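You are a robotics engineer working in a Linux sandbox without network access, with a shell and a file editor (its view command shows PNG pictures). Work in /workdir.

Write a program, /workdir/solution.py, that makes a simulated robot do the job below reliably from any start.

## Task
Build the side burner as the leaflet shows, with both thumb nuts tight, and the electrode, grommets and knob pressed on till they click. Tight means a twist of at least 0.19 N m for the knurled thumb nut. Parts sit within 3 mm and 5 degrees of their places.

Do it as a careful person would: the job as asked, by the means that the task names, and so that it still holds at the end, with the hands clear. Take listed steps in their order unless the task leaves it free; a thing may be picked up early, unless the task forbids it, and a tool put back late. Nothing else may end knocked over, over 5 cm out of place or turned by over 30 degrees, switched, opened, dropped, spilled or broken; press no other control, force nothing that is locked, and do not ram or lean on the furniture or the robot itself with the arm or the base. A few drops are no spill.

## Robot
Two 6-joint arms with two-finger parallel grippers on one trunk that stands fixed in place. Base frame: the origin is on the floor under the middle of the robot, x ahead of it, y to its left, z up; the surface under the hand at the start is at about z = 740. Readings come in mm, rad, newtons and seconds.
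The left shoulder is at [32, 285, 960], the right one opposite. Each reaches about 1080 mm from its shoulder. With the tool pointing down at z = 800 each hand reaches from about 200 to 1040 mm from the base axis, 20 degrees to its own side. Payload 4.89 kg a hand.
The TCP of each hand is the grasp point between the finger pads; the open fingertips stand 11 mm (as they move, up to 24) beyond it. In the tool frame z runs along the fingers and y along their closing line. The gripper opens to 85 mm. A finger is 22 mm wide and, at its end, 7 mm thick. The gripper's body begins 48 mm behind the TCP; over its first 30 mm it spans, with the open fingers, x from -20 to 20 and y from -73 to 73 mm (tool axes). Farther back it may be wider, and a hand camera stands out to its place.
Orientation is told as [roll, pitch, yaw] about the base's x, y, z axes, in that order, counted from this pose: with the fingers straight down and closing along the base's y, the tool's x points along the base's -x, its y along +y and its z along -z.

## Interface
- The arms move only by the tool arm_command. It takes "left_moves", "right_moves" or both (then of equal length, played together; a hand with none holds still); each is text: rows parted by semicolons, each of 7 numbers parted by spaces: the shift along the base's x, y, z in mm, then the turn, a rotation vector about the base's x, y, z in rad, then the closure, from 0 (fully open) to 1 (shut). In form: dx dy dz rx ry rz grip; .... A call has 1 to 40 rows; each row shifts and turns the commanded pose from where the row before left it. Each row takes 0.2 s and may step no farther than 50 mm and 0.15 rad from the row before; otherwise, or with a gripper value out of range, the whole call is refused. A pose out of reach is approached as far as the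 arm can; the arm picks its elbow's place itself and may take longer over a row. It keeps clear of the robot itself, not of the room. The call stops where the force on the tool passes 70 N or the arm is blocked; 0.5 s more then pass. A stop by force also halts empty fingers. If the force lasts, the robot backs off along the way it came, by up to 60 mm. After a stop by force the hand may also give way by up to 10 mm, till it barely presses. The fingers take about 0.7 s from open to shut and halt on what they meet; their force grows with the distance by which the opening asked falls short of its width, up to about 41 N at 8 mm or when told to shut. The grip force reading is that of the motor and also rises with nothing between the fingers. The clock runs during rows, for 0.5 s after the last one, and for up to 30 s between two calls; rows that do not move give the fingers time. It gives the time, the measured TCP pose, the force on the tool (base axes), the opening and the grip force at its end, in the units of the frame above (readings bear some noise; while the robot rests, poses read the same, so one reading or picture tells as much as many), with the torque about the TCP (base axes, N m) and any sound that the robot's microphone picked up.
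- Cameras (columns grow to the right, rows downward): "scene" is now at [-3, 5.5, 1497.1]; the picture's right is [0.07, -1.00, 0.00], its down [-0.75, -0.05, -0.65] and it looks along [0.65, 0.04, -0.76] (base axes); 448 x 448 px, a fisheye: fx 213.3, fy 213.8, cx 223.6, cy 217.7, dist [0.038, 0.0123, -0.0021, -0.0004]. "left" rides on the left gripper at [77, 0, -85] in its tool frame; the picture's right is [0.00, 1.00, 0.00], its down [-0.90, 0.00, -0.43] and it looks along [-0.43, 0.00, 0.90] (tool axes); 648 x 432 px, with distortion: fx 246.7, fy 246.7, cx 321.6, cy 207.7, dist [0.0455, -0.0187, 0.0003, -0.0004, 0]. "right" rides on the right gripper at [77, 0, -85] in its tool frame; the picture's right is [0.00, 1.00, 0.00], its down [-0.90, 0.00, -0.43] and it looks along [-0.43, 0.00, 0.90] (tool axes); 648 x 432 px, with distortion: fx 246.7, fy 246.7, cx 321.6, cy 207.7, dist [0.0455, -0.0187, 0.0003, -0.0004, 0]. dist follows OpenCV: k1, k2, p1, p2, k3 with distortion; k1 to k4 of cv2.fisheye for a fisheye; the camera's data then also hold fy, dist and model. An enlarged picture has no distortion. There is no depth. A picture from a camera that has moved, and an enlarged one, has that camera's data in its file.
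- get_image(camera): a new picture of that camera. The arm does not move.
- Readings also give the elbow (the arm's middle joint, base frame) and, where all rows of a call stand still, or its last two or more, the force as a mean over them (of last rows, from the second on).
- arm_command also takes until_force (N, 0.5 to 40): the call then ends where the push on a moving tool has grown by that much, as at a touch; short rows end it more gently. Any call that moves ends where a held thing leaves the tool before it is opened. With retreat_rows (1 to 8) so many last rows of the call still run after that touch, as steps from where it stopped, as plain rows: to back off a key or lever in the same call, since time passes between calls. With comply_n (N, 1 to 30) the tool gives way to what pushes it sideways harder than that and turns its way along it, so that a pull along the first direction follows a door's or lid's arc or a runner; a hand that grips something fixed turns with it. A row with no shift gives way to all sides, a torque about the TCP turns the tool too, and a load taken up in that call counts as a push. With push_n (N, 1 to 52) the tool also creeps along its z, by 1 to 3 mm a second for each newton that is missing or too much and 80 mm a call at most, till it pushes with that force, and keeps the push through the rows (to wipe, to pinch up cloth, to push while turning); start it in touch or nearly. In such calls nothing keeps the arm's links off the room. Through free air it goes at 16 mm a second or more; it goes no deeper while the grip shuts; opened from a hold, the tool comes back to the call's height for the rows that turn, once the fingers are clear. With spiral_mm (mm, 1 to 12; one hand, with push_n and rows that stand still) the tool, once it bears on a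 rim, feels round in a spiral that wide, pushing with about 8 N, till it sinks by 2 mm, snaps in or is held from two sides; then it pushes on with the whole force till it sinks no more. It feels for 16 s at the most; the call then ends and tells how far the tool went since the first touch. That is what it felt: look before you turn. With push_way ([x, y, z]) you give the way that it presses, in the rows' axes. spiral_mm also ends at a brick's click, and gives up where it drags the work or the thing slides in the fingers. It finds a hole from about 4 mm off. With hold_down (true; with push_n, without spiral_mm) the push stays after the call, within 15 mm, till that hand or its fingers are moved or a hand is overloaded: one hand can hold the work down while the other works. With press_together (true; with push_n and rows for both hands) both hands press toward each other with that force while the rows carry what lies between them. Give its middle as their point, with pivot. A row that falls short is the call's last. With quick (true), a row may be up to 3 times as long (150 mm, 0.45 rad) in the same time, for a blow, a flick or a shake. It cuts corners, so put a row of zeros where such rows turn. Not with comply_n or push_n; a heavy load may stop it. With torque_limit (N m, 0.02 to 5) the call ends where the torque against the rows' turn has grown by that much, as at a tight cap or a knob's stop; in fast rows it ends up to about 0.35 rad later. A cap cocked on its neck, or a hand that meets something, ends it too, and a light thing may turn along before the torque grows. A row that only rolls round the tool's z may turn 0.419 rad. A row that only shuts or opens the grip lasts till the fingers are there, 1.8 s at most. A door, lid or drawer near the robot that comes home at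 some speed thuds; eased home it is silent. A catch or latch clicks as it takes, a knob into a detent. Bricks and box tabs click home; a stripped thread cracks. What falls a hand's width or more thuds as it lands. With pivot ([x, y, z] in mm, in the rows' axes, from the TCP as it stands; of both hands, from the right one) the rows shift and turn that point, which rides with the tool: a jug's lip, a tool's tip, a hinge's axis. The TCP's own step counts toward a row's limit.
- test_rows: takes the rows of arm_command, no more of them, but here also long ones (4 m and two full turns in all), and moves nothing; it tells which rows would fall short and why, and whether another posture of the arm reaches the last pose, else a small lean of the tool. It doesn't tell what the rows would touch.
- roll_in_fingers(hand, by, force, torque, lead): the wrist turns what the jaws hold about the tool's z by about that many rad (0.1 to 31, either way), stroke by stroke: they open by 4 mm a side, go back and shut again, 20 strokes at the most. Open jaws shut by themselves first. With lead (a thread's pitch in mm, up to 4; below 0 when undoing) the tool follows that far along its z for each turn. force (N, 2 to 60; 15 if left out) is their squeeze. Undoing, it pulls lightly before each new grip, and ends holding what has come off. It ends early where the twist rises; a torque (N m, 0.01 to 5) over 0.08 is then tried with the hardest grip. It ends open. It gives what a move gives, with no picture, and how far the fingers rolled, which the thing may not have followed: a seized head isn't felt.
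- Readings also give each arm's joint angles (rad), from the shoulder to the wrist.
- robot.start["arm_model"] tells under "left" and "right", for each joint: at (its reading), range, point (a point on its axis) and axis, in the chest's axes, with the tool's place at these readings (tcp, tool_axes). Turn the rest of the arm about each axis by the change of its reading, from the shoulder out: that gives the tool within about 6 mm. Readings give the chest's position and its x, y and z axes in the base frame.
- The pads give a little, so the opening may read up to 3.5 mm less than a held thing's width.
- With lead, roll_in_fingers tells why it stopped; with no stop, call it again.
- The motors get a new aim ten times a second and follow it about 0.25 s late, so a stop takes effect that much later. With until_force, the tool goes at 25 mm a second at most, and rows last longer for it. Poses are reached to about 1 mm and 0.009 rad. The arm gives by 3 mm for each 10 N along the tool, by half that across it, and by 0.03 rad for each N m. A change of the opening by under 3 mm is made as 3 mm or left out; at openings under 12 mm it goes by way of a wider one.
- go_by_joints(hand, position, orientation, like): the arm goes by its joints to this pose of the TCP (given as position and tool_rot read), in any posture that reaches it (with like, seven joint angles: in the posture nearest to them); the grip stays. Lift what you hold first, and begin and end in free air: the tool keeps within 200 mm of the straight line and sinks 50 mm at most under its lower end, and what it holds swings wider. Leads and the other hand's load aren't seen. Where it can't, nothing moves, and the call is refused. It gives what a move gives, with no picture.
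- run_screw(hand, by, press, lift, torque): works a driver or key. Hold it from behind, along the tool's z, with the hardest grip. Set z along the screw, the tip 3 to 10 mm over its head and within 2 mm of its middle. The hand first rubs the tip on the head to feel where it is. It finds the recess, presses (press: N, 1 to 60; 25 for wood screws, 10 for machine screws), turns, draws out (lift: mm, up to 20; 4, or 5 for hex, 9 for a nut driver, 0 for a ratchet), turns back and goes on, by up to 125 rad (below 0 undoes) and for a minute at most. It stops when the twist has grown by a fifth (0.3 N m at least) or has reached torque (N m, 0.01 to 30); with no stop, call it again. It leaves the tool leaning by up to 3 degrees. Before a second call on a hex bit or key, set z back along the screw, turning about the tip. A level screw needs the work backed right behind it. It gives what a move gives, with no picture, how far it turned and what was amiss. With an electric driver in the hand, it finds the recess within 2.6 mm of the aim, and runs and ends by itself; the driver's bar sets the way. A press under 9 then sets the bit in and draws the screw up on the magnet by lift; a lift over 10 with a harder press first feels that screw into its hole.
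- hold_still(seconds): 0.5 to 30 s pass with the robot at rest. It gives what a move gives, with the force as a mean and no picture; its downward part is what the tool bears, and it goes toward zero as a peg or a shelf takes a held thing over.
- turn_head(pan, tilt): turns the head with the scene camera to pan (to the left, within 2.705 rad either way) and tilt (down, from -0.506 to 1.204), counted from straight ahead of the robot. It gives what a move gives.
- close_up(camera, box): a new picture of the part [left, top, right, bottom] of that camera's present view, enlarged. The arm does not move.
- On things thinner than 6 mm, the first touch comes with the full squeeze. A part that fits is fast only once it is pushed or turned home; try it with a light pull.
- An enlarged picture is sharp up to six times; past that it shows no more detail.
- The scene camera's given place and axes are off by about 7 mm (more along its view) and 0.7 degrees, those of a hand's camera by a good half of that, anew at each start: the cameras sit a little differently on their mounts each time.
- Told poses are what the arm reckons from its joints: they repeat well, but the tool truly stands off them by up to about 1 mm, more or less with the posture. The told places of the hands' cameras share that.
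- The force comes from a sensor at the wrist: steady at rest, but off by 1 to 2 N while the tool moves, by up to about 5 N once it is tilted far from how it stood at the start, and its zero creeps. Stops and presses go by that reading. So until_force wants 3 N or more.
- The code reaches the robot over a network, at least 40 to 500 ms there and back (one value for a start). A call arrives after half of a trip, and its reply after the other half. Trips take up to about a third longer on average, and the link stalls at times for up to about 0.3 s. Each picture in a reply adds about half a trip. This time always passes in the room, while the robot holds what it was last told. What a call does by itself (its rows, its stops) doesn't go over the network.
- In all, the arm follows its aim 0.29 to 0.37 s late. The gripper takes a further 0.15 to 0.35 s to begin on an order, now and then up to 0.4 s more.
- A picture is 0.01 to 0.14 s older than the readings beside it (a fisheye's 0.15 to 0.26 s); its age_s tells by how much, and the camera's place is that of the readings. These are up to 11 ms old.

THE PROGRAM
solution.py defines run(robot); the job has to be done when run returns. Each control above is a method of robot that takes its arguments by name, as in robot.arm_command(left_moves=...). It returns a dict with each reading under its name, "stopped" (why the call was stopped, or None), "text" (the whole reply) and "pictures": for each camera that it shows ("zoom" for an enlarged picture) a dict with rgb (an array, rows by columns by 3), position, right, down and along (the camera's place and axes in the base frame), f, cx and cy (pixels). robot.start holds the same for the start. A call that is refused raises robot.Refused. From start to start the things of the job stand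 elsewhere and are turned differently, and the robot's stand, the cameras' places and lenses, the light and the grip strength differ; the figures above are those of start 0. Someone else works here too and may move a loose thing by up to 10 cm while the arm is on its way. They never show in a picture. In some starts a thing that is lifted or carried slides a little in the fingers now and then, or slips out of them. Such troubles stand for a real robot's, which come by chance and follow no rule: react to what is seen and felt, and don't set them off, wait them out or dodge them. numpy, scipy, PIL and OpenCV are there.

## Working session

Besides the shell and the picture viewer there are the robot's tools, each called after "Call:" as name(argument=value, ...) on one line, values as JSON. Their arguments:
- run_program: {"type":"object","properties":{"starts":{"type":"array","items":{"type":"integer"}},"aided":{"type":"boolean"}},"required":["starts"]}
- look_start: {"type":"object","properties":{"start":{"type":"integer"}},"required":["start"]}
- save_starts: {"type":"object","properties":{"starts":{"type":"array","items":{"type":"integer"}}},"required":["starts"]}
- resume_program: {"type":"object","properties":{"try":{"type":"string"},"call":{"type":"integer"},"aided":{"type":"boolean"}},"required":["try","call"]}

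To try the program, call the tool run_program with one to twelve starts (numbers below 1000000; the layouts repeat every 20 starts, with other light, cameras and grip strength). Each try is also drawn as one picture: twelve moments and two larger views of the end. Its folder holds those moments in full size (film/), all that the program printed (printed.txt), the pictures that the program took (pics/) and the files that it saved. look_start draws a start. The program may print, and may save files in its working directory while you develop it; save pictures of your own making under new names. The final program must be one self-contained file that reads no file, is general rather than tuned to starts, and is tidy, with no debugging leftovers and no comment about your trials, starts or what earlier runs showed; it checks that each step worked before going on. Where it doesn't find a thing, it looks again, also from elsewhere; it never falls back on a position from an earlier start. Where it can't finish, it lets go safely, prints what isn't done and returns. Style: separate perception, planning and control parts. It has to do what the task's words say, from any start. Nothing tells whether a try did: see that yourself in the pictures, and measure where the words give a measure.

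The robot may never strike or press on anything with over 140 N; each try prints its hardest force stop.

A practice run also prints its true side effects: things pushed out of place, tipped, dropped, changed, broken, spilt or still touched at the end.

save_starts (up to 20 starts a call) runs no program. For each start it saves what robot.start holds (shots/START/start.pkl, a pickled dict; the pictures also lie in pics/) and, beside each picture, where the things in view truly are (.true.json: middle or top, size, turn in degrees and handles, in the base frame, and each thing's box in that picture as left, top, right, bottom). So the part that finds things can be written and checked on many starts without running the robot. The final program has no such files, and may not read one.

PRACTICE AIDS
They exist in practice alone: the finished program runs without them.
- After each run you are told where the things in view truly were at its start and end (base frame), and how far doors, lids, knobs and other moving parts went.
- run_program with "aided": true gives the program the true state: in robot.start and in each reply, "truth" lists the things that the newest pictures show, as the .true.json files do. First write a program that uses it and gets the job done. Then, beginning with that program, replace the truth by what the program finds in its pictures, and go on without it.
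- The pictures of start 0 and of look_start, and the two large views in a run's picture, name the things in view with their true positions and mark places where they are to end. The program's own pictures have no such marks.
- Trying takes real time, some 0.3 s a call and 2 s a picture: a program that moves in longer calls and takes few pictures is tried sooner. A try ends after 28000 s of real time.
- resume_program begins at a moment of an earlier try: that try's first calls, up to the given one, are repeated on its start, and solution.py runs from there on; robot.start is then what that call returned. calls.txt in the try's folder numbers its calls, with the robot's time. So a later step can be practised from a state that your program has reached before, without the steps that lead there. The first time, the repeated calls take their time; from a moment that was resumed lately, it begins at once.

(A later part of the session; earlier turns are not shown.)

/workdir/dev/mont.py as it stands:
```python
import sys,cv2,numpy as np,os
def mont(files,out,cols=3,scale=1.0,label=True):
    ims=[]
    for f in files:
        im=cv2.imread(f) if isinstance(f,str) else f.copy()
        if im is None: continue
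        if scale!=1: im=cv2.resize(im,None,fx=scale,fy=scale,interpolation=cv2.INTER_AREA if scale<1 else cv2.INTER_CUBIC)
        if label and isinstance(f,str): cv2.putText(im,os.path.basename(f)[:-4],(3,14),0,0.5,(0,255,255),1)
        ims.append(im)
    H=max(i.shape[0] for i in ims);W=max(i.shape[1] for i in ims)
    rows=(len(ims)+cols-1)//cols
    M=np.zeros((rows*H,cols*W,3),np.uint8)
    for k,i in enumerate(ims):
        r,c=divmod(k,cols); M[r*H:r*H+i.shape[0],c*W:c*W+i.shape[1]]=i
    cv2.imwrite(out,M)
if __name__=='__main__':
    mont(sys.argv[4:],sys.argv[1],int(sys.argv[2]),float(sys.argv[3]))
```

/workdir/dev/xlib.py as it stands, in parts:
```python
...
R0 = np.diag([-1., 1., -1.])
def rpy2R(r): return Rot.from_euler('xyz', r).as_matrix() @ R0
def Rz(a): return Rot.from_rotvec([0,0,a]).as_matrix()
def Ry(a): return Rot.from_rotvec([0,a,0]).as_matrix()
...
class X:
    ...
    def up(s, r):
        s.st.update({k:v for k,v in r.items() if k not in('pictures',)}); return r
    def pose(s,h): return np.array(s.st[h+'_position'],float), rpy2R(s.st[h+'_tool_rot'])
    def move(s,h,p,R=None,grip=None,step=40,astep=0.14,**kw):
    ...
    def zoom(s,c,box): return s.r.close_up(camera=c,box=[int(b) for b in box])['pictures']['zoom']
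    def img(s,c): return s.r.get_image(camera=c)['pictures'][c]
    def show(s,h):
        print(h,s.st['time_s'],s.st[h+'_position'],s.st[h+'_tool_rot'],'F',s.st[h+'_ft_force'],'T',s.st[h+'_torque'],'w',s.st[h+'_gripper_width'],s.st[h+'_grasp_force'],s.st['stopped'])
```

View /workdir/pics/m.png

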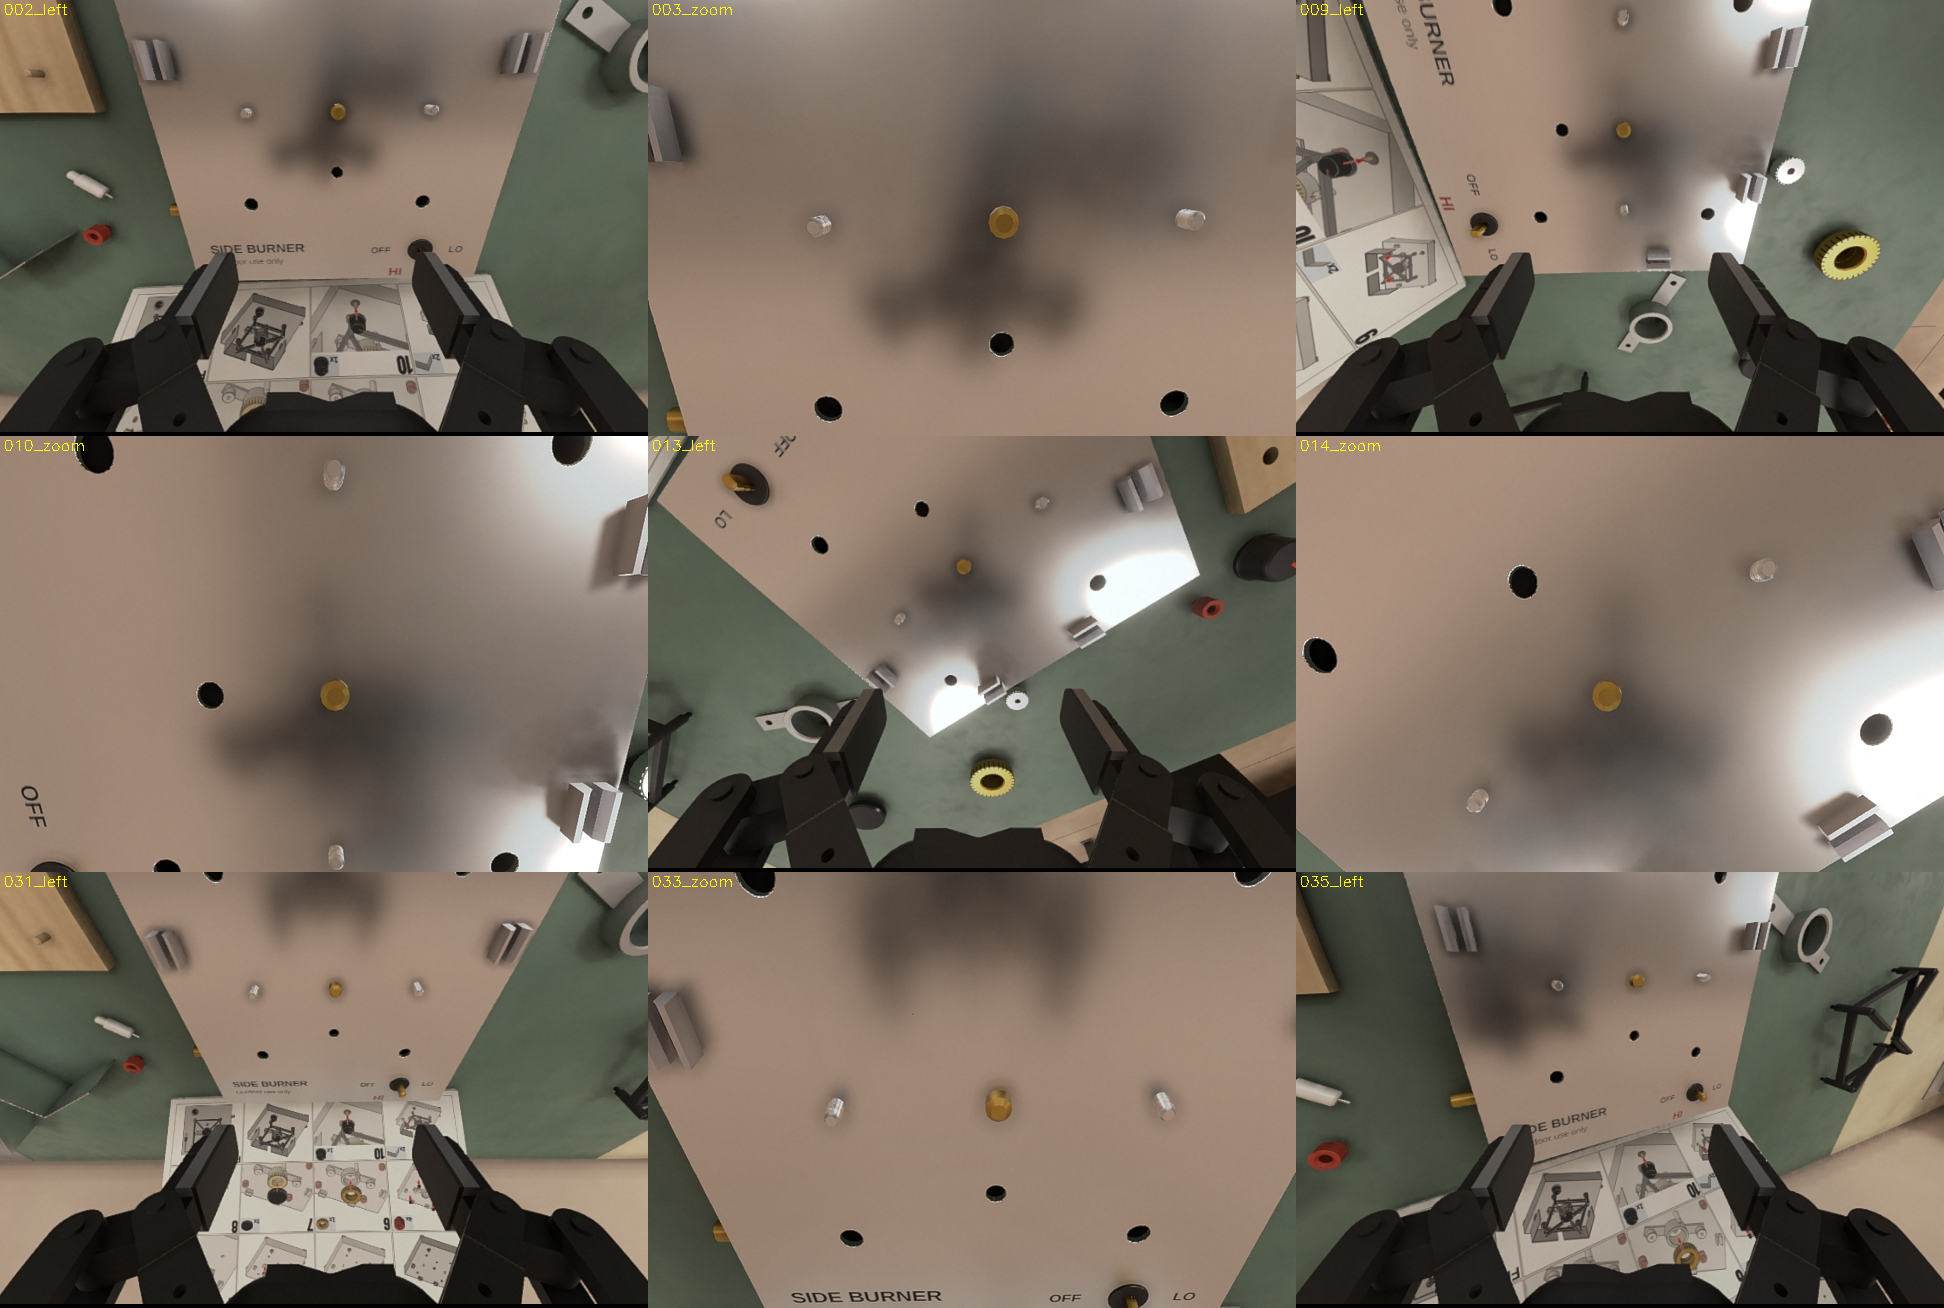

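```bash
cd /workdir/dev; cat > cam.py <<'EOF'
import numpy as np, cv2
from scipy.spatial.transform import Rotation as Rot
class Cam:
    def __init__(s,p,fix=None):
        s.pic=p; s.rgb=p['rgb']
        s.R0=np.array([p['right'],p['down'],p['along']],float).T
        u,_,vt=np.linalg.svd(s.R0); s.R0=u@vt
        s.p0=np.array(p['position'],float)
        s.K=np.array([[p['f'],0,p['cx']],[0,p.get('fy',p['f']),p['cy']],[0,0,1.]])
        s.dist=np.array(p.get('dist',np.zeros(5)),float)
        s.fix(np.zeros(6) if fix is None else fix)
    def fix(s,d):
        s.p=s.p0+s.R0@d[:3]; s.R=s.R0@Rot.from_rotvec(d[3:]).as_matrix(); return s
    def project(s,P):
        P=np.asarray(P,float); q=(P-s.p)@s.R
        x=q[...,0]/q[...,2]; y=q[...,1]/q[...,2]
        k1,k2,p1,p2,k3=s.dist; r2=x*x+y*y; a=1+r2*(k1+r2*(k2+r2*k3))
        xd=x*a+2*p1*x*y+p2*(r2+2*x*x); yd=y*a+p1*(r2+2*y*y)+2*p2*x*y
        return np.stack([s.K[0,0]*xd+s.K[0,2],s.K[1,1]*yd+s.K[1,2]],-1)
    def ray(s,uv):
        uv=np.asarray(uv,float); n=cv2.undistortPointsIter(uv.reshape(-1,1,2),s.K,s.dist,None,None,(3,30,1e-9)).reshape(-1,2)
        d=np.c_[n,np.ones(len(n))]@s.R.T
        return (d/np.linalg.norm(d,axis=1,keepdims=True)).reshape(uv.shape[:-1]+(3,))
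    def on(s,uv,z):
        d=s.ray(uv); return s.p+d*((z-s.p[2])/d[...,2])[...,None]
    def ortho(s,c,z,half,res,yaw=0):
        n=int(2*half/res); g=(np.arange(n)-(n-1)/2)*res
        a,b=np.meshgrid(g,-g); co,si=np.cos(yaw),np.sin(yaw)
        P=np.stack([c[0]+co*a-si*b,c[1]+si*a+co*b,np.full_like(a,z)],-1)
        uv=s.project(P).astype(np.float32)
        return cv2.remap(s.rgb,uv[...,0],uv[...,1],cv2.INTER_LINEAR),P
EOF
cat > ba1.py <<'EOF'
import pickle,numpy as np,cv2
from cam import *
from scipy.optimize import least_squares
log=pickle.load(open('../runs/006_start0/log.pkl','rb'))
def blob(cam,P,r):
    im,G=cam.ortho(P,P[2],14,0.2)
    g=im.astype(float).mean(2)
    n=g.shape[0]
    bg=np.median(g); 
    m=(g<0.5*(bg+np.percentile(g,2))).astype(np.uint8)
    k,lab,st,ce=cv2.connectedComponentsWithStats(m)
    best=None
    for i in range(1,k):
        A=st[i,4]*0.04
        if 25<A<130 and st[i,0]>0 and st[i,1]>0 and st[i,0]+st[i,2]<n and st[i,1]+st[i,3]<n and abs(st[i,2]-st[i,3])<6:
            best=(G[lab==i].mean(0),2*np.sqrt(A/np.pi))
    return best
c0=Cam(log[0][2])
H=c0.on(np.array([[251,204],[423,201],[337,172]]),781); print(H)
c=(H[0]+H[1])/2; ex=(H[1]-H[0])/np.linalg.norm(H[1]-H[0]); ey=np.cross([0,0,1],ex); L=np.linalg.norm(H[1]-H[0]); print(L)
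H=np.vstack([H,H[0]+ey*L,H[1]+ey*L])
fix=np.zeros(6)
for it in range(3):
    obs=[]
    for j,(tag,st,p) in enumerate(log):
        cam=Cam(p,fix)
        for i,h in enumerate(H):
            b=blob(cam,h,5)
            if b is not None: obs.append((j,i,cam.project(b[0]),b[1]))
    cams=[Cam(l[2]) for l in log]
    def res(v):
        for c_ in cams: c_.fix(v[:6])
        Hh=np.c_[v[6:16].reshape(5,2),np.full(5,v[16])]
        return np.concatenate([(cams[j].project(Hh[i])-uv)*(246.7/cams[j].K[0,0]) for j,i,uv,_ in obs])
    s=least_squares(res,np.r_[fix,H[:,:2].ravel(),H[0,2]],loss='soft_l1',f_scale=0.3)
    fix=s.x[:6]; H=np.c_[s.x[6:16].reshape(5,2),np.full(5,s.x[16])]
    print(len(obs),fix.round(4),np.sqrt(np.mean(s.fun**2)))
print(H.round(2))
for (j,i,uv,d),r in zip(obs,s.fun.reshape(-1,2)): print(log[j][0],i,round(d,2),r.round(2))
for a,b in [(0,1),(3,4),(0,3),(1,4),(0,4),(1,3)]: print(a,b,np.linalg.norm(H[a]-H[b]))
cc=H[[0,1,3,4]].mean(0); print(cc,np.linalg.norm(H[2]-cc), np.degrees(np.arctan2(*(H[1]-H[0]+H[4]-H[3])[[1,0]])))
EOF
python3 ba1.py
```

```text
[[783.63378053  37.51981747 781.        ]
 [780.71965627 184.72070901 781.        ]
 [754.96478791 110.73961683 781.        ]]
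147.22973405592793
72 [-2.7577e+00  3.7370e-01  2.8140e-01  1.7000e-03  8.0000e-03 -9.0000e-04] 0.2711068403374125
71 [-2.4322e+00 -1.1030e-01 -8.4100e-02 -1.3000e-03  5.9000e-03 -1.0000e-04] 0.23886259420247274
71 [-2.4432e+00 -1.0480e-01 -9.1200e-02 -1.2000e-03  5.9000e-03  0.0000e+00] 0.2390815582303313
[[779.49  39.25 789.87]
 [776.74 179.06 789.87]
 [752.09 108.65 789.87]
 [639.54  36.56 789.87]
 [637.11 176.13 789.87]]
y0 0 10.34 [ 0.13 -0.02]
y0 1 10.47 [ 0.13 -0.05]
y0 2 8.29 [0.14 0.05]
y0z 0 10.87 [-0.05 -0.23]
y0z 1 10.84 [-0.13 -0.19]
y0z 2 8.78 [-0.15 -0.27]
y0.8 0 10.53 [-0.2   0.09]
y0.8 1 10.2 [0.01 0.25]
y0.8 2 8.31 [-0.13  0.19]
y0.8 4 10.79 [-0.75  0.15]
y0.8z 0 10.92 [-0.11 -0.04]
y0.8z 2 8.71 [-0.17 -0.06]
y1.57 1 10.36 [0.06 0.23]
y1.57 2 8.53 [0.05 0.21]
y1.57 4 10.66 [-0.25  0.14]
y1.57z 2 8.93 [-0.02  0.13]
y2.5 1 10.54 [ 0.18 -0.13]
y2.5 2 8.63 [ 0.12 -0.19]
y2.5 3 11.08 [ 0.18 -0.04]
y2.5 4 10.61 [ 0.3  -0.12]
y2.5z 1 10.92 [ 0.07 -0.18]
y2.5z 2 8.97 [ 0.1  -0.16]
y2.5z 3 11.32 [ 0.05 -0.09]
y-0.8 1 10.55 [0.06 0.07]
y-0.8 2 8.57 [0.04 0.04]
y-0.8 3 11.01 [-0.03  0.13]
y-0.8 4 10.75 [0.09 0.04]
y-0.8z 1 10.88 [-0.04  0.01]
y-0.8z 2 8.82 [-0.09 -0.02]
y-0.8z 3 11.25 [-0.19  0.01]
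y-1.57 1 10.54 [0.15 0.1 ]
y-1.57 2 8.53 [0.05 0.02]
y-1.57 3 11.04 [-0.06  0.11]
y-1.57 4 10.75 [ 0.12 -0.  ]
y-1.57z 1 10.92 [-0.05 -0.06]
y-1.57z 2 8.82 [-0.08 -0.04]
y-1.57z 3 11.34 [-0.16 -0.03]
y-2.5 1 10.62 [ 0.01 -0.02]
y-2.5 2 8.55 [ 0.12 -0.02]
y-2.5 3 11.05 [0.03 0.26]
y-2.5 4 10.75 [0.07 0.13]
y-2.5z 1 10.9 [-0.09 -0.11]
y-2.5z 2 8.8 [-0.22  0.01]
y-2.5z 3 11.17 [-0.21  0.07]
p0.44r0 0 10.39 [0.04 0.22]
p0.44r0 1 10.3 [0.32 0.24]
p0.44r0 2 8.36 [0.25 0.22]
p0.44r0 3 8.64 [-0.55  1.11]
p0.44r0z 0 10.76 [ 0.02 -0.05]
p0.44r0z 1 10.75 [ 0.05 -0.06]
p0.44r0z 2 8.75 [-0.04 -0.1 ]
p0.44r0z 3 10.73 [-0.09 -0.  ]
p0.44r0z 4 8.49 [ 0.7  -1.64]
p-0.4r0 0 10.06 [0.18 0.35]
p-0.4r0 1 9.9 [-0.07  0.34]
p-0.4r0 2 8.39 [0.1  0.11]
p-0.4r0z 0 10.62 [-0.12  0.03]
p-0.4r0z 1 10.61 [-0.13  0.04]
p-0.4r0z 2 8.7 [-0.16 -0.09]
p0r0.4 0 10.6 [ 0.13 -0.06]
p0r0.4 1 10.03 [0.2  0.16]
p0r0.4 2 8.5 [ 0.03 -0.04]
p0r0.4z 0 10.88 [-0.13 -0.16]
p0r0.4z 1 10.68 [-0.12  0.11]
p0r0.4z 2 8.94 [-0.15 -0.09]
p0r-0.4 0 9.99 [ 0.12 -0.01]
p0r-0.4 1 10.45 [ 0.11 -0.18]
p0r-0.4 2 8.3 [ 0.15 -0.1 ]
p0r-0.4z 0 10.63 [-0.04 -0.22]
p0r-0.4z 1 10.86 [-0.03 -0.4 ]
p0r-0.4z 2 8.8 [-0.05 -0.41]
0 1 139.8416343622722
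3 4 139.59291732444638
0 3 139.9698210157861
1 4 139.6681026820944
0 4 197.51155974711762
1 3 197.81209673251635
[708.22036438 107.75127278 789.86777528] 43.88168844923513 91.06222472931998
```

```bash
cd /workdir/dev; cat > k1.py <<'EOF'
import pickle,numpy as np,json,glob
from cam import *
from xlib import rpy2R
np.set_printoptions(precision=4,suppress=True,linewidth=200)
log=pickle.load(open('../runs/006_start0/log.pkl','rb'))
st0=pickle.load(open('../shots/0/start.pkl','rb'))
m=st0['arm_model']['left']
def fk(q):
    R=np.eye(3);t=np.zeros(3)
    for a,p,ax,qq in zip(m['at'],m['point'],m['axis'],q):
        r=Rot.from_rotvec(np.array(ax)*(qq-a)).as_matrix()
        t=t+R@(np.array(p)-r@p); R=R@r
    return R@m['tcp']+t+st0['chest position'],R@np.array(m['tool_axes']).T
c0=Cam(st0['pictures']['left']); p0,R0=fk(m['at'])
Mp=R0.T@(c0.p-p0); MR=R0.T@c0.R; print(Mp,MR)
for tag,st,p in log:
    c=Cam(p); R=c.R@MR.T; P=c.p-R@Mp
    pf,Rf=fk(st['left_joint angles']); Rr=rpy2R(st['left_tool_rot'])
    print(tag,P.round(2),Rot.from_matrix(R@np.diag([-1,1,-1])).as_euler('xyz'),'read',(st['left_position']-P).round(2),Rot.from_matrix(Rr@R.T).as_rotvec(),'fk',(pf-P).round(2),Rot.from_matrix(Rf@R.T).as_rotvec())
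for s in range(20):
    st=pickle.load(open(f'../shots/{s}/start.pkl','rb'))
    out=[]
    for h in ['left','right']:
        mm=st['arm_model'][h]; c=Cam(st['pictures'][h]); R=np.array(mm['tool_axes']).T; P=np.array(mm['tcp'])+st['chest position']
        out+= [(R.T@(c.p-P)).round(1),(R.T@c.R[:,2]).round(3),c.K[0,0],c.K[0,2],c.K[1,2]]
    L=[t for c in ['scene','left','right'] for t in json.load(open(f'../shots/{s}/pics/000_{c}.true.json'))['things'] if t['name']=='leaflet']
    print(s,*out,st['left_position'],st['right_position'],[(t['centre'],t['size'],t['yaw'],t['tilt']) for t in L[:1]])
names=set()
for f in glob.glob('../shots/*/pics/*.true.json'):
    for t in json.load(open(f))['things']: names.add((t['name'],tuple(t['size']),tuple(k for k in t if k!='box')))
print(*sorted(names),sep='\n')
EOF
python3 k1.py
```

```text
[ 77.301   -1.4543 -84.4998] [[ 0.0006 -0.9024 -0.4309]
 [ 1.      0.0005  0.0003]
 [-0.0001 -0.4309  0.9024]]
y0 [771.99  99.65 890.09] [-0.0002  0.0001  0.0001] read [ 0.01 -0.25 -0.29] [ 0.0012  0.0039 -0.0001] fk [-0.32 -0.33 -1.15] [ 0.0014  0.0037 -0.0001]
y0z [771.93  99.84 890.13] [-0.0004 -0.0004  0.0002] read [ 0.07 -0.44 -0.33] [ 0.0014  0.0044 -0.0002] fk [-0.25 -0.52 -1.19] [ 0.0016  0.0041 -0.0002]
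y0.8 [753.03 143.8  890.32] [-0.0034 -0.0003  0.7983] read [ 0.97 -0.2  -0.12] [-0.0007 -0.0002  0.0017] fk [ 1.26  0.62 -0.78] [0.     0.001  0.0027]
y0.8z [753.05 143.68 890.22] [-0.0032 -0.0004  0.7977] read [ 0.95 -0.08 -0.02] [-0.0008 -0.0003  0.0023] fk [ 1.24  0.73 -0.68] [-0.0001  0.0009  0.0033]
y1.57 [709.79 159.26 889.95] [ 0.0044 -0.0019  1.5705] read [1.81 1.14 0.05] [ 0.0001  0.0006 -0.0005] fk [ 1.63  1.71 -0.23] [0.0017 0.002  0.0015]
y1.57z [709.84 159.17 890.06] [ 0.0044 -0.002   1.57  ] read [ 1.76  1.23 -0.06] [ 0.      0.0006 -0.    ] fk [ 1.59  1.8  -0.33] [0.0016 0.002  0.002 ]
y2.5 [662.48 133.05 889.76] [-0.0001  0.0018  2.5011] read [1.62 2.45 0.24] [-0.0002 -0.0001  0.0019] fk [1.54 3.31 0.23] [0.001  0.0004 0.0039]
y2.5z [662.58 133.08 889.68] [0.0001 0.0016 2.5005] read [1.52 2.42 0.32] [-0.0002 -0.0003  0.0025] fk [1.43 3.27 0.32] [0.0011 0.0002 0.0045]
y-0.8 [672.84 125.05 889.9 ] [0.0005 0.0013 2.8135] read [ 1.26  2.65 -0.1 ] [0.0009 0.001  0.0025] fk [1.76 2.57 1.34] [ 0.0007 -0.001   0.0015]
y-0.8z [672.86 125.08 889.99] [0.0006 0.0014 2.8131] read [ 1.24  2.62 -0.19] [0.001  0.0011 0.0029] fk [1.74 2.54 1.25] [ 0.0008 -0.0009  0.0019]
y-1.57 [672.86 125.09 890.  ] [0.0005 0.0013 2.8131] read [ 1.14  2.61 -0.2 ] [ 0.0009  0.0011 -0.0001] fk [0.9  2.75 0.36] [0.0012 0.001  0.0009]
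y-1.57z [672.86 125.08 890.  ] [0.0005 0.0014 2.8131] read [ 1.14  2.62 -0.2 ] [ 0.0009  0.0011 -0.0001] fk [0.9  2.75 0.36] [0.0012 0.001  0.0009]
y-2.5 [673.65 125.89 890.  ] [0.0003 0.0013 2.8134] read [ 1.35  2.51 -0.  ] [ 0.0006  0.0011 -0.0004] fk [ 1.39  3.   -0.09] [0.0009 0.001  0.0006]
y-2.5z [673.66 125.88 890.1 ] [0.0003 0.0014 2.8134] read [ 1.34  2.52 -0.1 ] [ 0.0008  0.0012 -0.0004] fk [ 1.39  3.01 -0.18] [0.001  0.0011 0.0006]
p0.44r0 [813.31 101.14 879.11] [-0.0036  0.3737  0.0022] read [ 0.49 -0.14 -0.41] [-0.0003  0.0003 -0.0001] fk [ 0.76  0.67 -0.42] [ 0.0015 -0.0015  0.0015]
p0.44r0z [813.19 101.05 879.2 ] [-0.0035  0.3739  0.0022] read [ 0.61 -0.05 -0.5 ] [-0.0005  0.0001 -0.    ] fk [ 0.87  0.76 -0.52] [ 0.0014 -0.0017  0.0016]
p-0.4r0 [716.2  100.07 923.36] [ 0.0016 -0.3998 -0.0021] read [-0.4  -0.17 -0.26] [-0.0015 -0.0002 -0.0005] fk [-0.36 -0.05 -0.9 ] [-0.0008  0.0008 -0.0004]
p-0.4r0z [716.27 100.08 923.28] [ 0.002  -0.3991 -0.0023] read [-0.47 -0.18 -0.18] [-0.0018 -0.0009 -0.0005] fk [-0.43 -0.07 -0.83] [-0.0011  0.0001 -0.0005]
p0r0.4 [772.19  49.07 901.08] [0.4003 0.0021 0.0014] read [-0.39 -0.07 -0.18] [-0.0003 -0.0001 -0.0014] fk [-0.73 -0.18 -0.95] [ 0.0008  0.0008 -0.0019]
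p0r0.4z [772.21  49.24 901.09] [0.3997 0.0018 0.0016] read [-0.41 -0.24 -0.19] [ 0.0003  0.0002 -0.0016] fk [-0.75 -0.35 -0.95] [ 0.0014  0.0011 -0.002 ]
p0r-0.4 [772.35 150.15 898.25] [-0.395  -0.      0.0016] read [-0.35  0.05  0.75] [0.001  0.     0.0004] fk [0.19 0.81 1.09] [ 0.0014 -0.0017  0.0004]
p0r-0.4z [772.43 150.27 898.21] [-0.3946  0.0003  0.0015] read [-0.43 -0.07  0.79] [ 0.0006 -0.0003  0.0005] fk [0.11 0.69 1.12] [ 0.001  -0.002   0.0005]
0 [ 77.3  -1.5 -84.5] [-0.431  0.     0.902] 246.7 321.6 207.7 [ 76.2   0.4 -84.2] [-0.431  0.     0.902] 246.7 321.6 207.7 [529.4, 184.6, 1055.6] [525.2, -195.4, 1050.0] []
1 [ 76.4   1.4 -84.5] [-0.429 -0.     0.903] 246.7 321.6 207.7 [ 77.2  -0.3 -84.2] [-0.429 -0.     0.903] 246.7 321.6 207.7 [547.2, 121.4, 1046.5] [622.7, -433.9, 1051.0] []
2 [ 76.4   1.4 -84.6] [-0.43   0.001  0.903] 246.7 321.6 207.7 [ 77.2  -0.2 -84.2] [-0.43   0.001  0.903] 246.7 321.6 207.7 [624.2, 290.5, 1027.8] [519.6, -210.3, 1050.5] []
3 [ 76.3   0.8 -84.4] [-0.429  0.001  0.903] 246.7 321.6 207.7 [ 77.2  -0.4 -84.2] [-0.429  0.001  0.903] 246.7 321.6 207.7 [535.3, 166.2, 1098.1] [694.7, -296.0, 1043.3] []
4 [ 76.8  -1.1 -84.2] [-0.431  0.001  0.902] 246.7 321.6 207.7 [ 76.3   0.6 -84.3] [-0.431  0.001  0.902] 246.7 321.6 207.7 [543.9, 135.0, 1030.5] [524.3, -331.9, 1100.6] []
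5 [ 77.7   0.2 -84.7] [-0.43   0.001  0.903] 246.7 321.6 207.7 [ 76.6  -0.7 -84.4] [-0.43   0.001  0.903] 246.7 321.6 207.7 [629.6, 247.2, 1077.9] [522.9, -200.9, 1058.6] []
6 [ 77.4  -1.1 -84.7] [-0.431 -0.     0.902] 246.7 321.6 207.7 [ 76.    0.4 -84.2] [-0.431  0.     0.902] 246.7 321.6 207.7 [541.3, 146.0, 1070.7] [560.2, -459.4, 1106.8] []
7 [ 77.7  -0.7 -84.3] [-0.43   0.002  0.903] 246.7 321.6 207.7 [ 76.1   0.2 -84.3] [-0.429  0.002  0.903] 246.7 321.6 207.7 [544.5, 132.8, 1101.2] [606.2, -312.8, 1114.5] []
8 [ 75.9   1.  -84.8] [-0.431  0.     0.902] 246.7 321.6 207.7 [ 77.3  -0.2 -84.5] [-0.431  0.     0.902] 246.7 321.6 207.7 [640.0, 287.8, 1037.9] [656.7, -358.9, 1094.5] []
9 [ 76.7   0.9 -84.6] [-0.431 -0.001  0.903] 246.7 321.6 207.7 [ 77.4  -0.6 -84.5] [-0.431 -0.001  0.903] 246.7 321.6 207.7 [552.1, 95.7, 1056.8] [621.4, -462.2, 1075.1] []
10 [ 75.5  -0.4 -84.6] [-0.43  -0.     0.903] 246.7 321.6 207.7 [ 77.2   0.6 -84.4] [-0.43  -0.     0.903] 246.7 321.6 207.7 [638.7, 305.6, 1076.3] [508.2, -236.4, 1029.3] []
11 [ 76.7  -1.  -84.7] [-0.431  0.001  0.903] 246.7 321.6 207.7 [ 76.3   0.5 -84.3] [-0.43   0.     0.903] 246.7 321.6 207.7 [555.6, 236.8, 1088.0] [680.9, -355.3, 1063.7] []
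12 [ 77.7  -0.6 -84.8] [-0.429 -0.     0.903] 246.7 321.6 207.7 [ 76.4  -0.3 -84.5] [-0.43  -0.     0.903] 246.7 321.6 207.7 [540.0, 285.0, 1035.2] [515.8, -218.9, 1097.2] []
13 [ 76.8   1.3 -84.2] [-0.431  0.     0.903] 246.7 321.6 207.7 [ 77.4  -0.5 -84.3] [-0.431  0.     0.903] 246.7 321.6 207.7 [559.3, 31.8, 1049.8] [582.9, -448.6, 1036.8] []
14 [ 76.8  -1.6 -84.7] [-0.429 -0.     0.903] 246.7 321.6 207.7 [ 76.3   0.7 -84.3] [-0.429 -0.     0.903] 246.7 321.6 207.7 [543.7, 136.7, 1064.9] [529.6, -278.7, 1033.0] []
15 [ 76.3   0.6 -85. ] [-0.431  0.001  0.903] 246.7 321.6 207.7 [ 77.4  -0.3 -84.7] [-0.43   0.001  0.903] 246.7 321.6 207.7 [546.2, 122.8, 1085.6] [535.3, -371.9, 1120.2] []
16 [ 75.6  -0.1 -84.5] [-0.431 -0.002  0.902] 246.7 321.6 207.7 [ 77.4   0.6 -84.2] [-0.431 -0.001  0.902] 246.7 321.6 207.7 [524.4, 198.0, 1118.4] [605.1, -349.1, 1043.5] []
17 [ 76.7  -1.  -84.7] [-0.431  0.001  0.902] 246.7 321.6 207.7 [ 76.4   0.4 -84.5] [-0.431  0.     0.902] 246.7 321.6 207.7 [554.7, 79.1, 1042.1] [540.4, -428.1, 1047.7] []
18 [ 76.9   1.2 -84.3] [-0.431  0.001  0.902] 246.7 321.6 207.7 [ 77.4  -0.  -84.3] [-0.431  0.001  0.903] 246.7 321.6 207.7 [654.4, 55.0, 1014.8] [578.0, -416.0, 1049.1] []
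19 [ 77.9   0.5 -84.5] [-0.429  0.001  0.903] 246.7 321.6 207.7 [ 76.4  -0.8 -84.3] [-0.429  0.001  0.903] 246.7 321.6 207.7 [527.5, 189.4, 1110.9] [629.3, -269.2, 1018.3] []
('brass flame ring', (58.0, 58.0, 18.0), ('name', 'centre', 'size', 'yaw', 'tilt', 'foot_top_z'))
('burner base', (148.0, 54.0, 22.0), ('name', 'centre', 'size', 'yaw', 'tilt', 'foot_top_z'))
('burner cap', (58.0, 58.0, 15.0), ('name', 'centre', 'size', 'yaw', 'tilt', 'foot_top_z'))
('knurled thumb nut', (25.0, 25.0, 15.0), ('name', 'centre', 'size', 'yaw', 'tilt', 'foot_top_z'))
('pan support', (151.0, 151.0, 55.0), ('name', 'centre', 'size', 'yaw', 'tilt', 'foot_top_z'))
('red grommet', (18.0, 18.0, 19.0), ('name', 'centre', 'size', 'yaw', 'tilt', 'foot_top_z'))
('side burner pan', (281.0, 262.0, 67.0), ('name', 'centre', 'size', 'yaw', 'tilt', 'foot_top_z'))
('small black knob', (38.0, 38.0, 27.0), ('name', 'centre', 'size', 'yaw', 'tilt', 'foot_top_z'))
('small parts board', (250.0, 110.0, 26.0), ('name', 'centre', 'size', 'yaw', 'tilt', 'foot_top_z'))
('white electrode', (12.0, 12.0, 40.0), ('name', 'centre', 'size', 'yaw', 'tilt', 'foot_top_z'))
('wind guard', (102.0, 102.0, 55.0), ('name', 'centre', 'size', 'yaw', 'tilt', 'foot_top_z'))
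```

```bash
cd /workdir/dev; sed -i "s/p\['cx'\]\],\[0,p.get('fy',p\['f'\]),p\['cy'\]\]/p['cx']-.5],[0,p.get('fy',p['f']),p['cy']-.5]/" cam.py; grep -n "s.K=" cam.py; python3 ba1.py | (head -12; tail -8)
cat > e3.py <<'EOF'
def run(robot):
    x=X(robot)
    log=[]
    def shot(h,tag,boxes=(),full=True):
        if full: log.append((tag,dict(x.st,text=''),x.img(h)))
        for b in boxes:
            log.append((tag+'z',dict(x.st,text=''),x.zoom(h,b)))
    def raw(h,rows,**kw):
        r=x.up(robot.arm_command(**{h+'_moves':rows},**kw)); x.show(h); return r
    # how small relative steps add up
    for i in range(4): raw('left','0.4 0 0 0 0 0 0')
    for i in range(3): raw('left','0 0 0 0 0 0 0')
    raw('left','0 0 0 0 0 0.004 0');raw('left','0 0 0 0 0 0.004 0')
    T={}
    for t in x.st['truth']['things'] if isinstance(x.st['truth'],dict) else x.st['truth']: T.setdefault(t['name'],[]).append(t)
    print(x.st['truth'])
    # side views of parts on the table
    def view(h,c,az,el,dist,tag,half):
        # camera at distance, looking at c with elevation el; c near the picture's upper middle
        d=np.array([math.cos(az)*math.cos(el),math.sin(az)*math.cos(el),-math.sin(el)])
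        pitch=-(math.pi/2-el-0.445+0.25)
        R=Rz(az)@Ry(pitch)@R0
        camp=np.array(c)-d*dist
        p=camp-R@[77,0,-85]
        x.move(h,[*x.pose(h)[0][:2],max(900,x.pose(h)[0][2])])
        x.move(h,[p[0],p[1],max(900,p[2])],R); x.move(h,p,R); x.show(h)
        u,v=321.6,207.7-246.7*math.tan(0.25)
        shot(h,tag,[[u-half*1.5,v-half,u+half*1.5,v+half]],full=False)
    for nm,h,half in [('brass flame ring','left',70),('burner cap','left',70),('small black knob','right',50),('white electrode','right',45)]:
        c=T[nm][0]['centre']
        view(h,c,0,1.57,130,nm+'top',half)
    pickle.dump(log,open('log.pkl','wb'))
EOF
cat xlib.py e3.py > ../solution.py
```

```text
9:        s.K=np.array([[p['f'],0,p['cx']-.5],[0,p.get('fy',p['f']),p['cy']-.5],[0,0,1.]])
[[784.10710952  37.88930723 781.        ]
 [781.18642168 185.2249423  781.        ]
 [755.385643   111.15807014 781.        ]]
147.36458115779848
71 [-2.7412e+00 -3.3250e-01 -1.0960e-01 -1.0000e-03  6.0000e-03 -4.0000e-04] 0.2882926032423864
71 [-2.7146e+00 -3.4320e-01 -1.6140e-01 -1.2000e-03  5.8000e-03 -2.0000e-04] 0.2327732763025649
71 [-2.7141e+00 -3.4970e-01 -1.5810e-01 -1.2000e-03  5.8000e-03 -2.0000e-04] 0.2324542167107251
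[[779.54  39.25 789.93]
 [776.77 179.12 789.93]
 [752.13 108.67 789.93]
 [639.54  36.52 789.93]
 [636.92 176.15 789.93]]
```

Call:
run_program(starts=[0], aided=true)

```text
start 0: the program ran to its end; ended at 32 s after 25 calls; force stops 0; side effects: sb guard0 is still touched; picture: runs/007_start0/film.png
truly, at the start (base frame, mm): side burner pan middle [729.0, 100.0, 773.0], turned 91.0 degrees; burner base middle [671.0, 352.0, 751.0], turned -115.0 degrees; brass flame ring middle [464.0, 248.0, 749.0], turned 9.0 degrees; burner cap middle [509.0, 440.0, 747.0], turned -65.0 degrees; pan support middle [800.0, 562.0, 767.0], turned 111.0 degrees; wind guard middle [815.0, -229.0, 767.0], turned -151.0 degrees; wind guard middle [916.0, -402.0, 767.0], turned -30.0 degrees; red grommet middle [541.0, -43.0, 749.0], turned -69.0 degrees; red grommet middle [830.0, -130.0, 749.0], turned -153.0 degrees; red grommet middle [448.0, -247.0, 749.0], turned 149.0 degrees; red grommet middle [560.0, -283.0, 749.0], turned 176.0 degrees; white electrode middle [781.0, -122.0, 746.0], turned -129.0 degrees; small black knob middle [553.0, -98.0, 753.0], turned 29.0 degrees; knurled thumb nut middle [554.0, 152.0, 747.0], turned -54.0 degrees; knurled thumb nut middle [744.0, -374.0, 747.0], turned -167.0 degrees; small parts board middle [659.0, -211.0, 753.0], turned -90.0 degrees
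truly, at the end (base frame, mm): side burner pan middle [729.0, 100.0, 773.0], turned 91.0 degrees; burner base middle [671.0, 352.0, 751.0], turned -115.0 degrees; brass flame ring middle [464.0, 248.0, 749.0], turned 9.0 degrees; burner cap middle [509.0, 440.0, 747.0], turned -65.0 degrees; pan support middle [800.0, 562.0, 767.0], turned 111.0 degrees; wind guard middle [821.0, -214.0, 792.0], turned -153.0 degrees; wind guard middle [916.0, -402.0, 767.0], turned -30.0 degrees; red grommet middle [541.0, -43.0, 749.0], turned -69.0 degrees; red grommet middle [830.0, -130.0, 749.0], turned -153.0 degrees; red grommet middle [448.0, -247.0, 749.0], turned 149.0 degrees; red grommet middle [560.0, -283.0, 749.0], turned 176.0 degrees; white electrode middle [781.0, -122.0, 746.0], turned -129.0 degrees; small black knob middle [553.0, -98.0, 753.0], turned 29.0 degrees; knurled thumb nut middle [554.0, 152.0, 747.0], turned -54.0 degrees; knurled thumb nut middle [744.0, -374.0, 747.0], turned -167.0 degrees; small parts board middle [659.0, -211.0, 753.0], turned -90.0 degrees
_top_z': [740.0, 762.0]}, {'name': 'brass flame ring', 'centre': [464.0, 248.0, 749.0], 'size': [58.0, 58.0, 18.0], 'yaw': 9.0, 'tilt': 0, 'foot_top_z': [740.0, 758.0]}, {'name': 'burner cap', 'centre': [509.0, 440.0, 747.0], 'size': [58.0, 58.0, 15.0], 'yaw': -65.0, 'tilt': 0, 'foot_top_z': [740.0, 755.0]}, {'name': 'pan support', 'centre': [800.0, 562.0, 767.0], 'size': [151.0, 151.0, 55.0], 'yaw': 111.0, 'tilt': 0, 'foot_top_z': [740.0, 795.0]}, {'name': 'wind guard', 'centre': [815.0, -229.0, 767.0], 'size': [102.0, 102.0, 55.0], 'yaw': -151.0, 'tilt': 0, 'foot_top_z': [740.0, 795.0]}, {'name': 'wind guard', 'centre': [916.0, -402.0, 767.0], 'size': [102.0, 102.0, 55.0], 'yaw': -30.0, 'tilt':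 0, 'foot_top_z': [740.0, 795.0]}, {'name': 'red grommet', 'centre': [541.0, -43.0, 749.0], 'size': [18.0, 18.0, 19.0], 'yaw': -69.0, 'tilt': 0, 'foot_top_z': [740.0, 759.0]}, {'name': 'red grommet', 'centre': [830.0, -130.0, 749.0], 'size': [18.0, 18.0, 19.0], 'yaw': -153.0, 'tilt': 0, 'foot_top_z': [740.0, 759.0]}, {'name': 'red grommet', 'centre': [448.0, -247.0, 749.0], 'size': [18.0, 18.0, 19.0], 'yaw': 149.0, 'tilt': 0, 'foot_top_z': [740.0, 759.0]}, {'name': 'red grommet', 'centre': [560.0, -283.0, 749.0], 'size': [18.0, 18.0, 19.0], 'yaw': 176.0, 'tilt': 0, 'foot_top_z': [740.0, 759.0]}, {'name': 'white electrode', 'centre': [781.0, -122.0, 746.0], 'size': [12.0, 12.0, 40.0], 'yaw': -129.0, 'tilt': 90, 'foot_top_z': [740.0, 752.0]}, {'name': 'small black knob', 'centre': [553.0, -98.0, 753.0], 'size': [38.0, 38.0, 27.0], 'yaw': 29.0, 'tilt': 0, 'foot_top_z': [740.0, 767.0]}, {'name': 'knurled thumb nut', 'centre': [554.0, 152.0, 747.0], 'size': [25.0, 25.0, 15.0], 'yaw': -54.0, 'tilt': 0, 'foot_top_z': [740.0, 755.0]}, {'name': 'knurled thumb nut', 'centre': [744.0, -374.0, 747.0], 'size': [25.0, 25.0, 15.0], 'yaw': -167.0, 'tilt': 0, 'foot_top_z': [740.0, 755.0]}, {'name': 'small parts board', 'centre': [659.0, -211.0, 753.0], 'size': [250.0, 110.0, 26.0], 'yaw': -90.0, 'tilt': 0, 'foot_top_z': [740.0, 766.0]}]
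left 15.2 [523.1, 247.9, 780.0] [0.003, 0.194, -0.005] F [0.7, -0.3, 1.3] T [0.04, 0.07, -0.01] w 85.3 0.1 None
left 20.8 [568.3, 439.9, 778.2] [0.003, 0.195, 0.003] F [0.5, -0.3, 0.9] T [0.04, 0.05, -0.02] w 85.3 0.0 None
right 26.0 [611.5, -98.0, 784.6] [-0.002, 0.195, 0.005] F [0.3, -1.1, -0.6] T [0.17, 0.05, -0.02] w 85.3 0.1 None
right 31.9 [846.5, -123.7, 796.2] [-0.035, 0.178, 0.007] F [10.2, -2.9, 31.7] T [-1.09, -0.1, 0.35] w 83.6 0.0 None
```

```bash
cd /workdir/runs/007_start0; cut -c1-200 printed.txt | head -12; python3 /workdir/dev/mont.py /workdir/pics/m.png 2 1 pics/*zoom.png
```

```text
left 1.6 [529.4, 184.6, 1055.6] [0.0, 0.0, 0.0] F [-0.1, -0.1, -0.2] T [0.01, -0.01, 0.01] w 85.3 0.1 None
left 2.7 [530.6, 184.9, 1055.4] [0.0, 0.0, 0.0] F [0.0, -0.2, 0.1] T [0.03, -0.01, 0.01] w 85.3 0.1 None
left 3.9 [530.6, 184.9, 1055.5] [0.0, 0.0, 0.0] F [0.0, -0.2, 0.2] T [0.03, -0.01, 0.01] w 85.3 0.0 None
left 5.0 [530.6, 184.9, 1055.5] [0.0, 0.0, 0.0] F [-0.1, -0.3, 0.0] T [0.05, -0.02, 0.0] w 85.3 0.0 None
left 6.1 [530.6, 184.9, 1055.5] [0.0, 0.0, 0.0] F [-0.1, -0.2, 0.2] T [0.02, -0.02, 0.01] w 85.3 0.0 None
left 7.3 [530.6, 184.9, 1055.5] [0.0, 0.0, 0.0] F [-0.2, -0.2, 0.0] T [0.03, -0.03, 0.0] w 85.3 0.2 None
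left 8.4 [530.6, 184.9, 1055.5] [0.0, 0.0, 0.0] F [-0.2, -0.1, -0.1] T [0.02, -0.03, 0.01] w 85.3 0.1 None
left 9.5 [530.6, 184.9, 1055.5] [0.0, 0.0, 0.0] F [-0.1, -0.3, 0.0] T [0.04, -0.01, 0.01] w 85.3 0.1 None
left 10.6 [531.1, 184.8, 1055.5] [0.0, 0.0, 0.009] F [0.0, -0.2, -0.2] T [0.01, -0.01, 0.0] w 85.3 0.1 None
[{'name': 'side burner pan', 'centre': [729.0, 100.0, 773.0], 'size': [281.0, 262.0, 67.0], 'yaw': 91.0, 'tilt': 0, 'foot_top_z': [740.0, 807.0]}, {'name': 'burner base', 'centre': [671.0, 352.0, 751.
left 15.2 [523.1, 247.9, 780.0] [0.003, 0.194, -0.005] F [0.7, -0.3, 1.3] T [0.04, 0.07, -0.01] w 85.3 0.1 None
left 20.8 [568.3, 439.9, 778.2] [0.003, 0.195, 0.003] F [0.5, -0.3, 0.9] T [0.04, 0.05, -0.02] w 85.3 0.0 None
```

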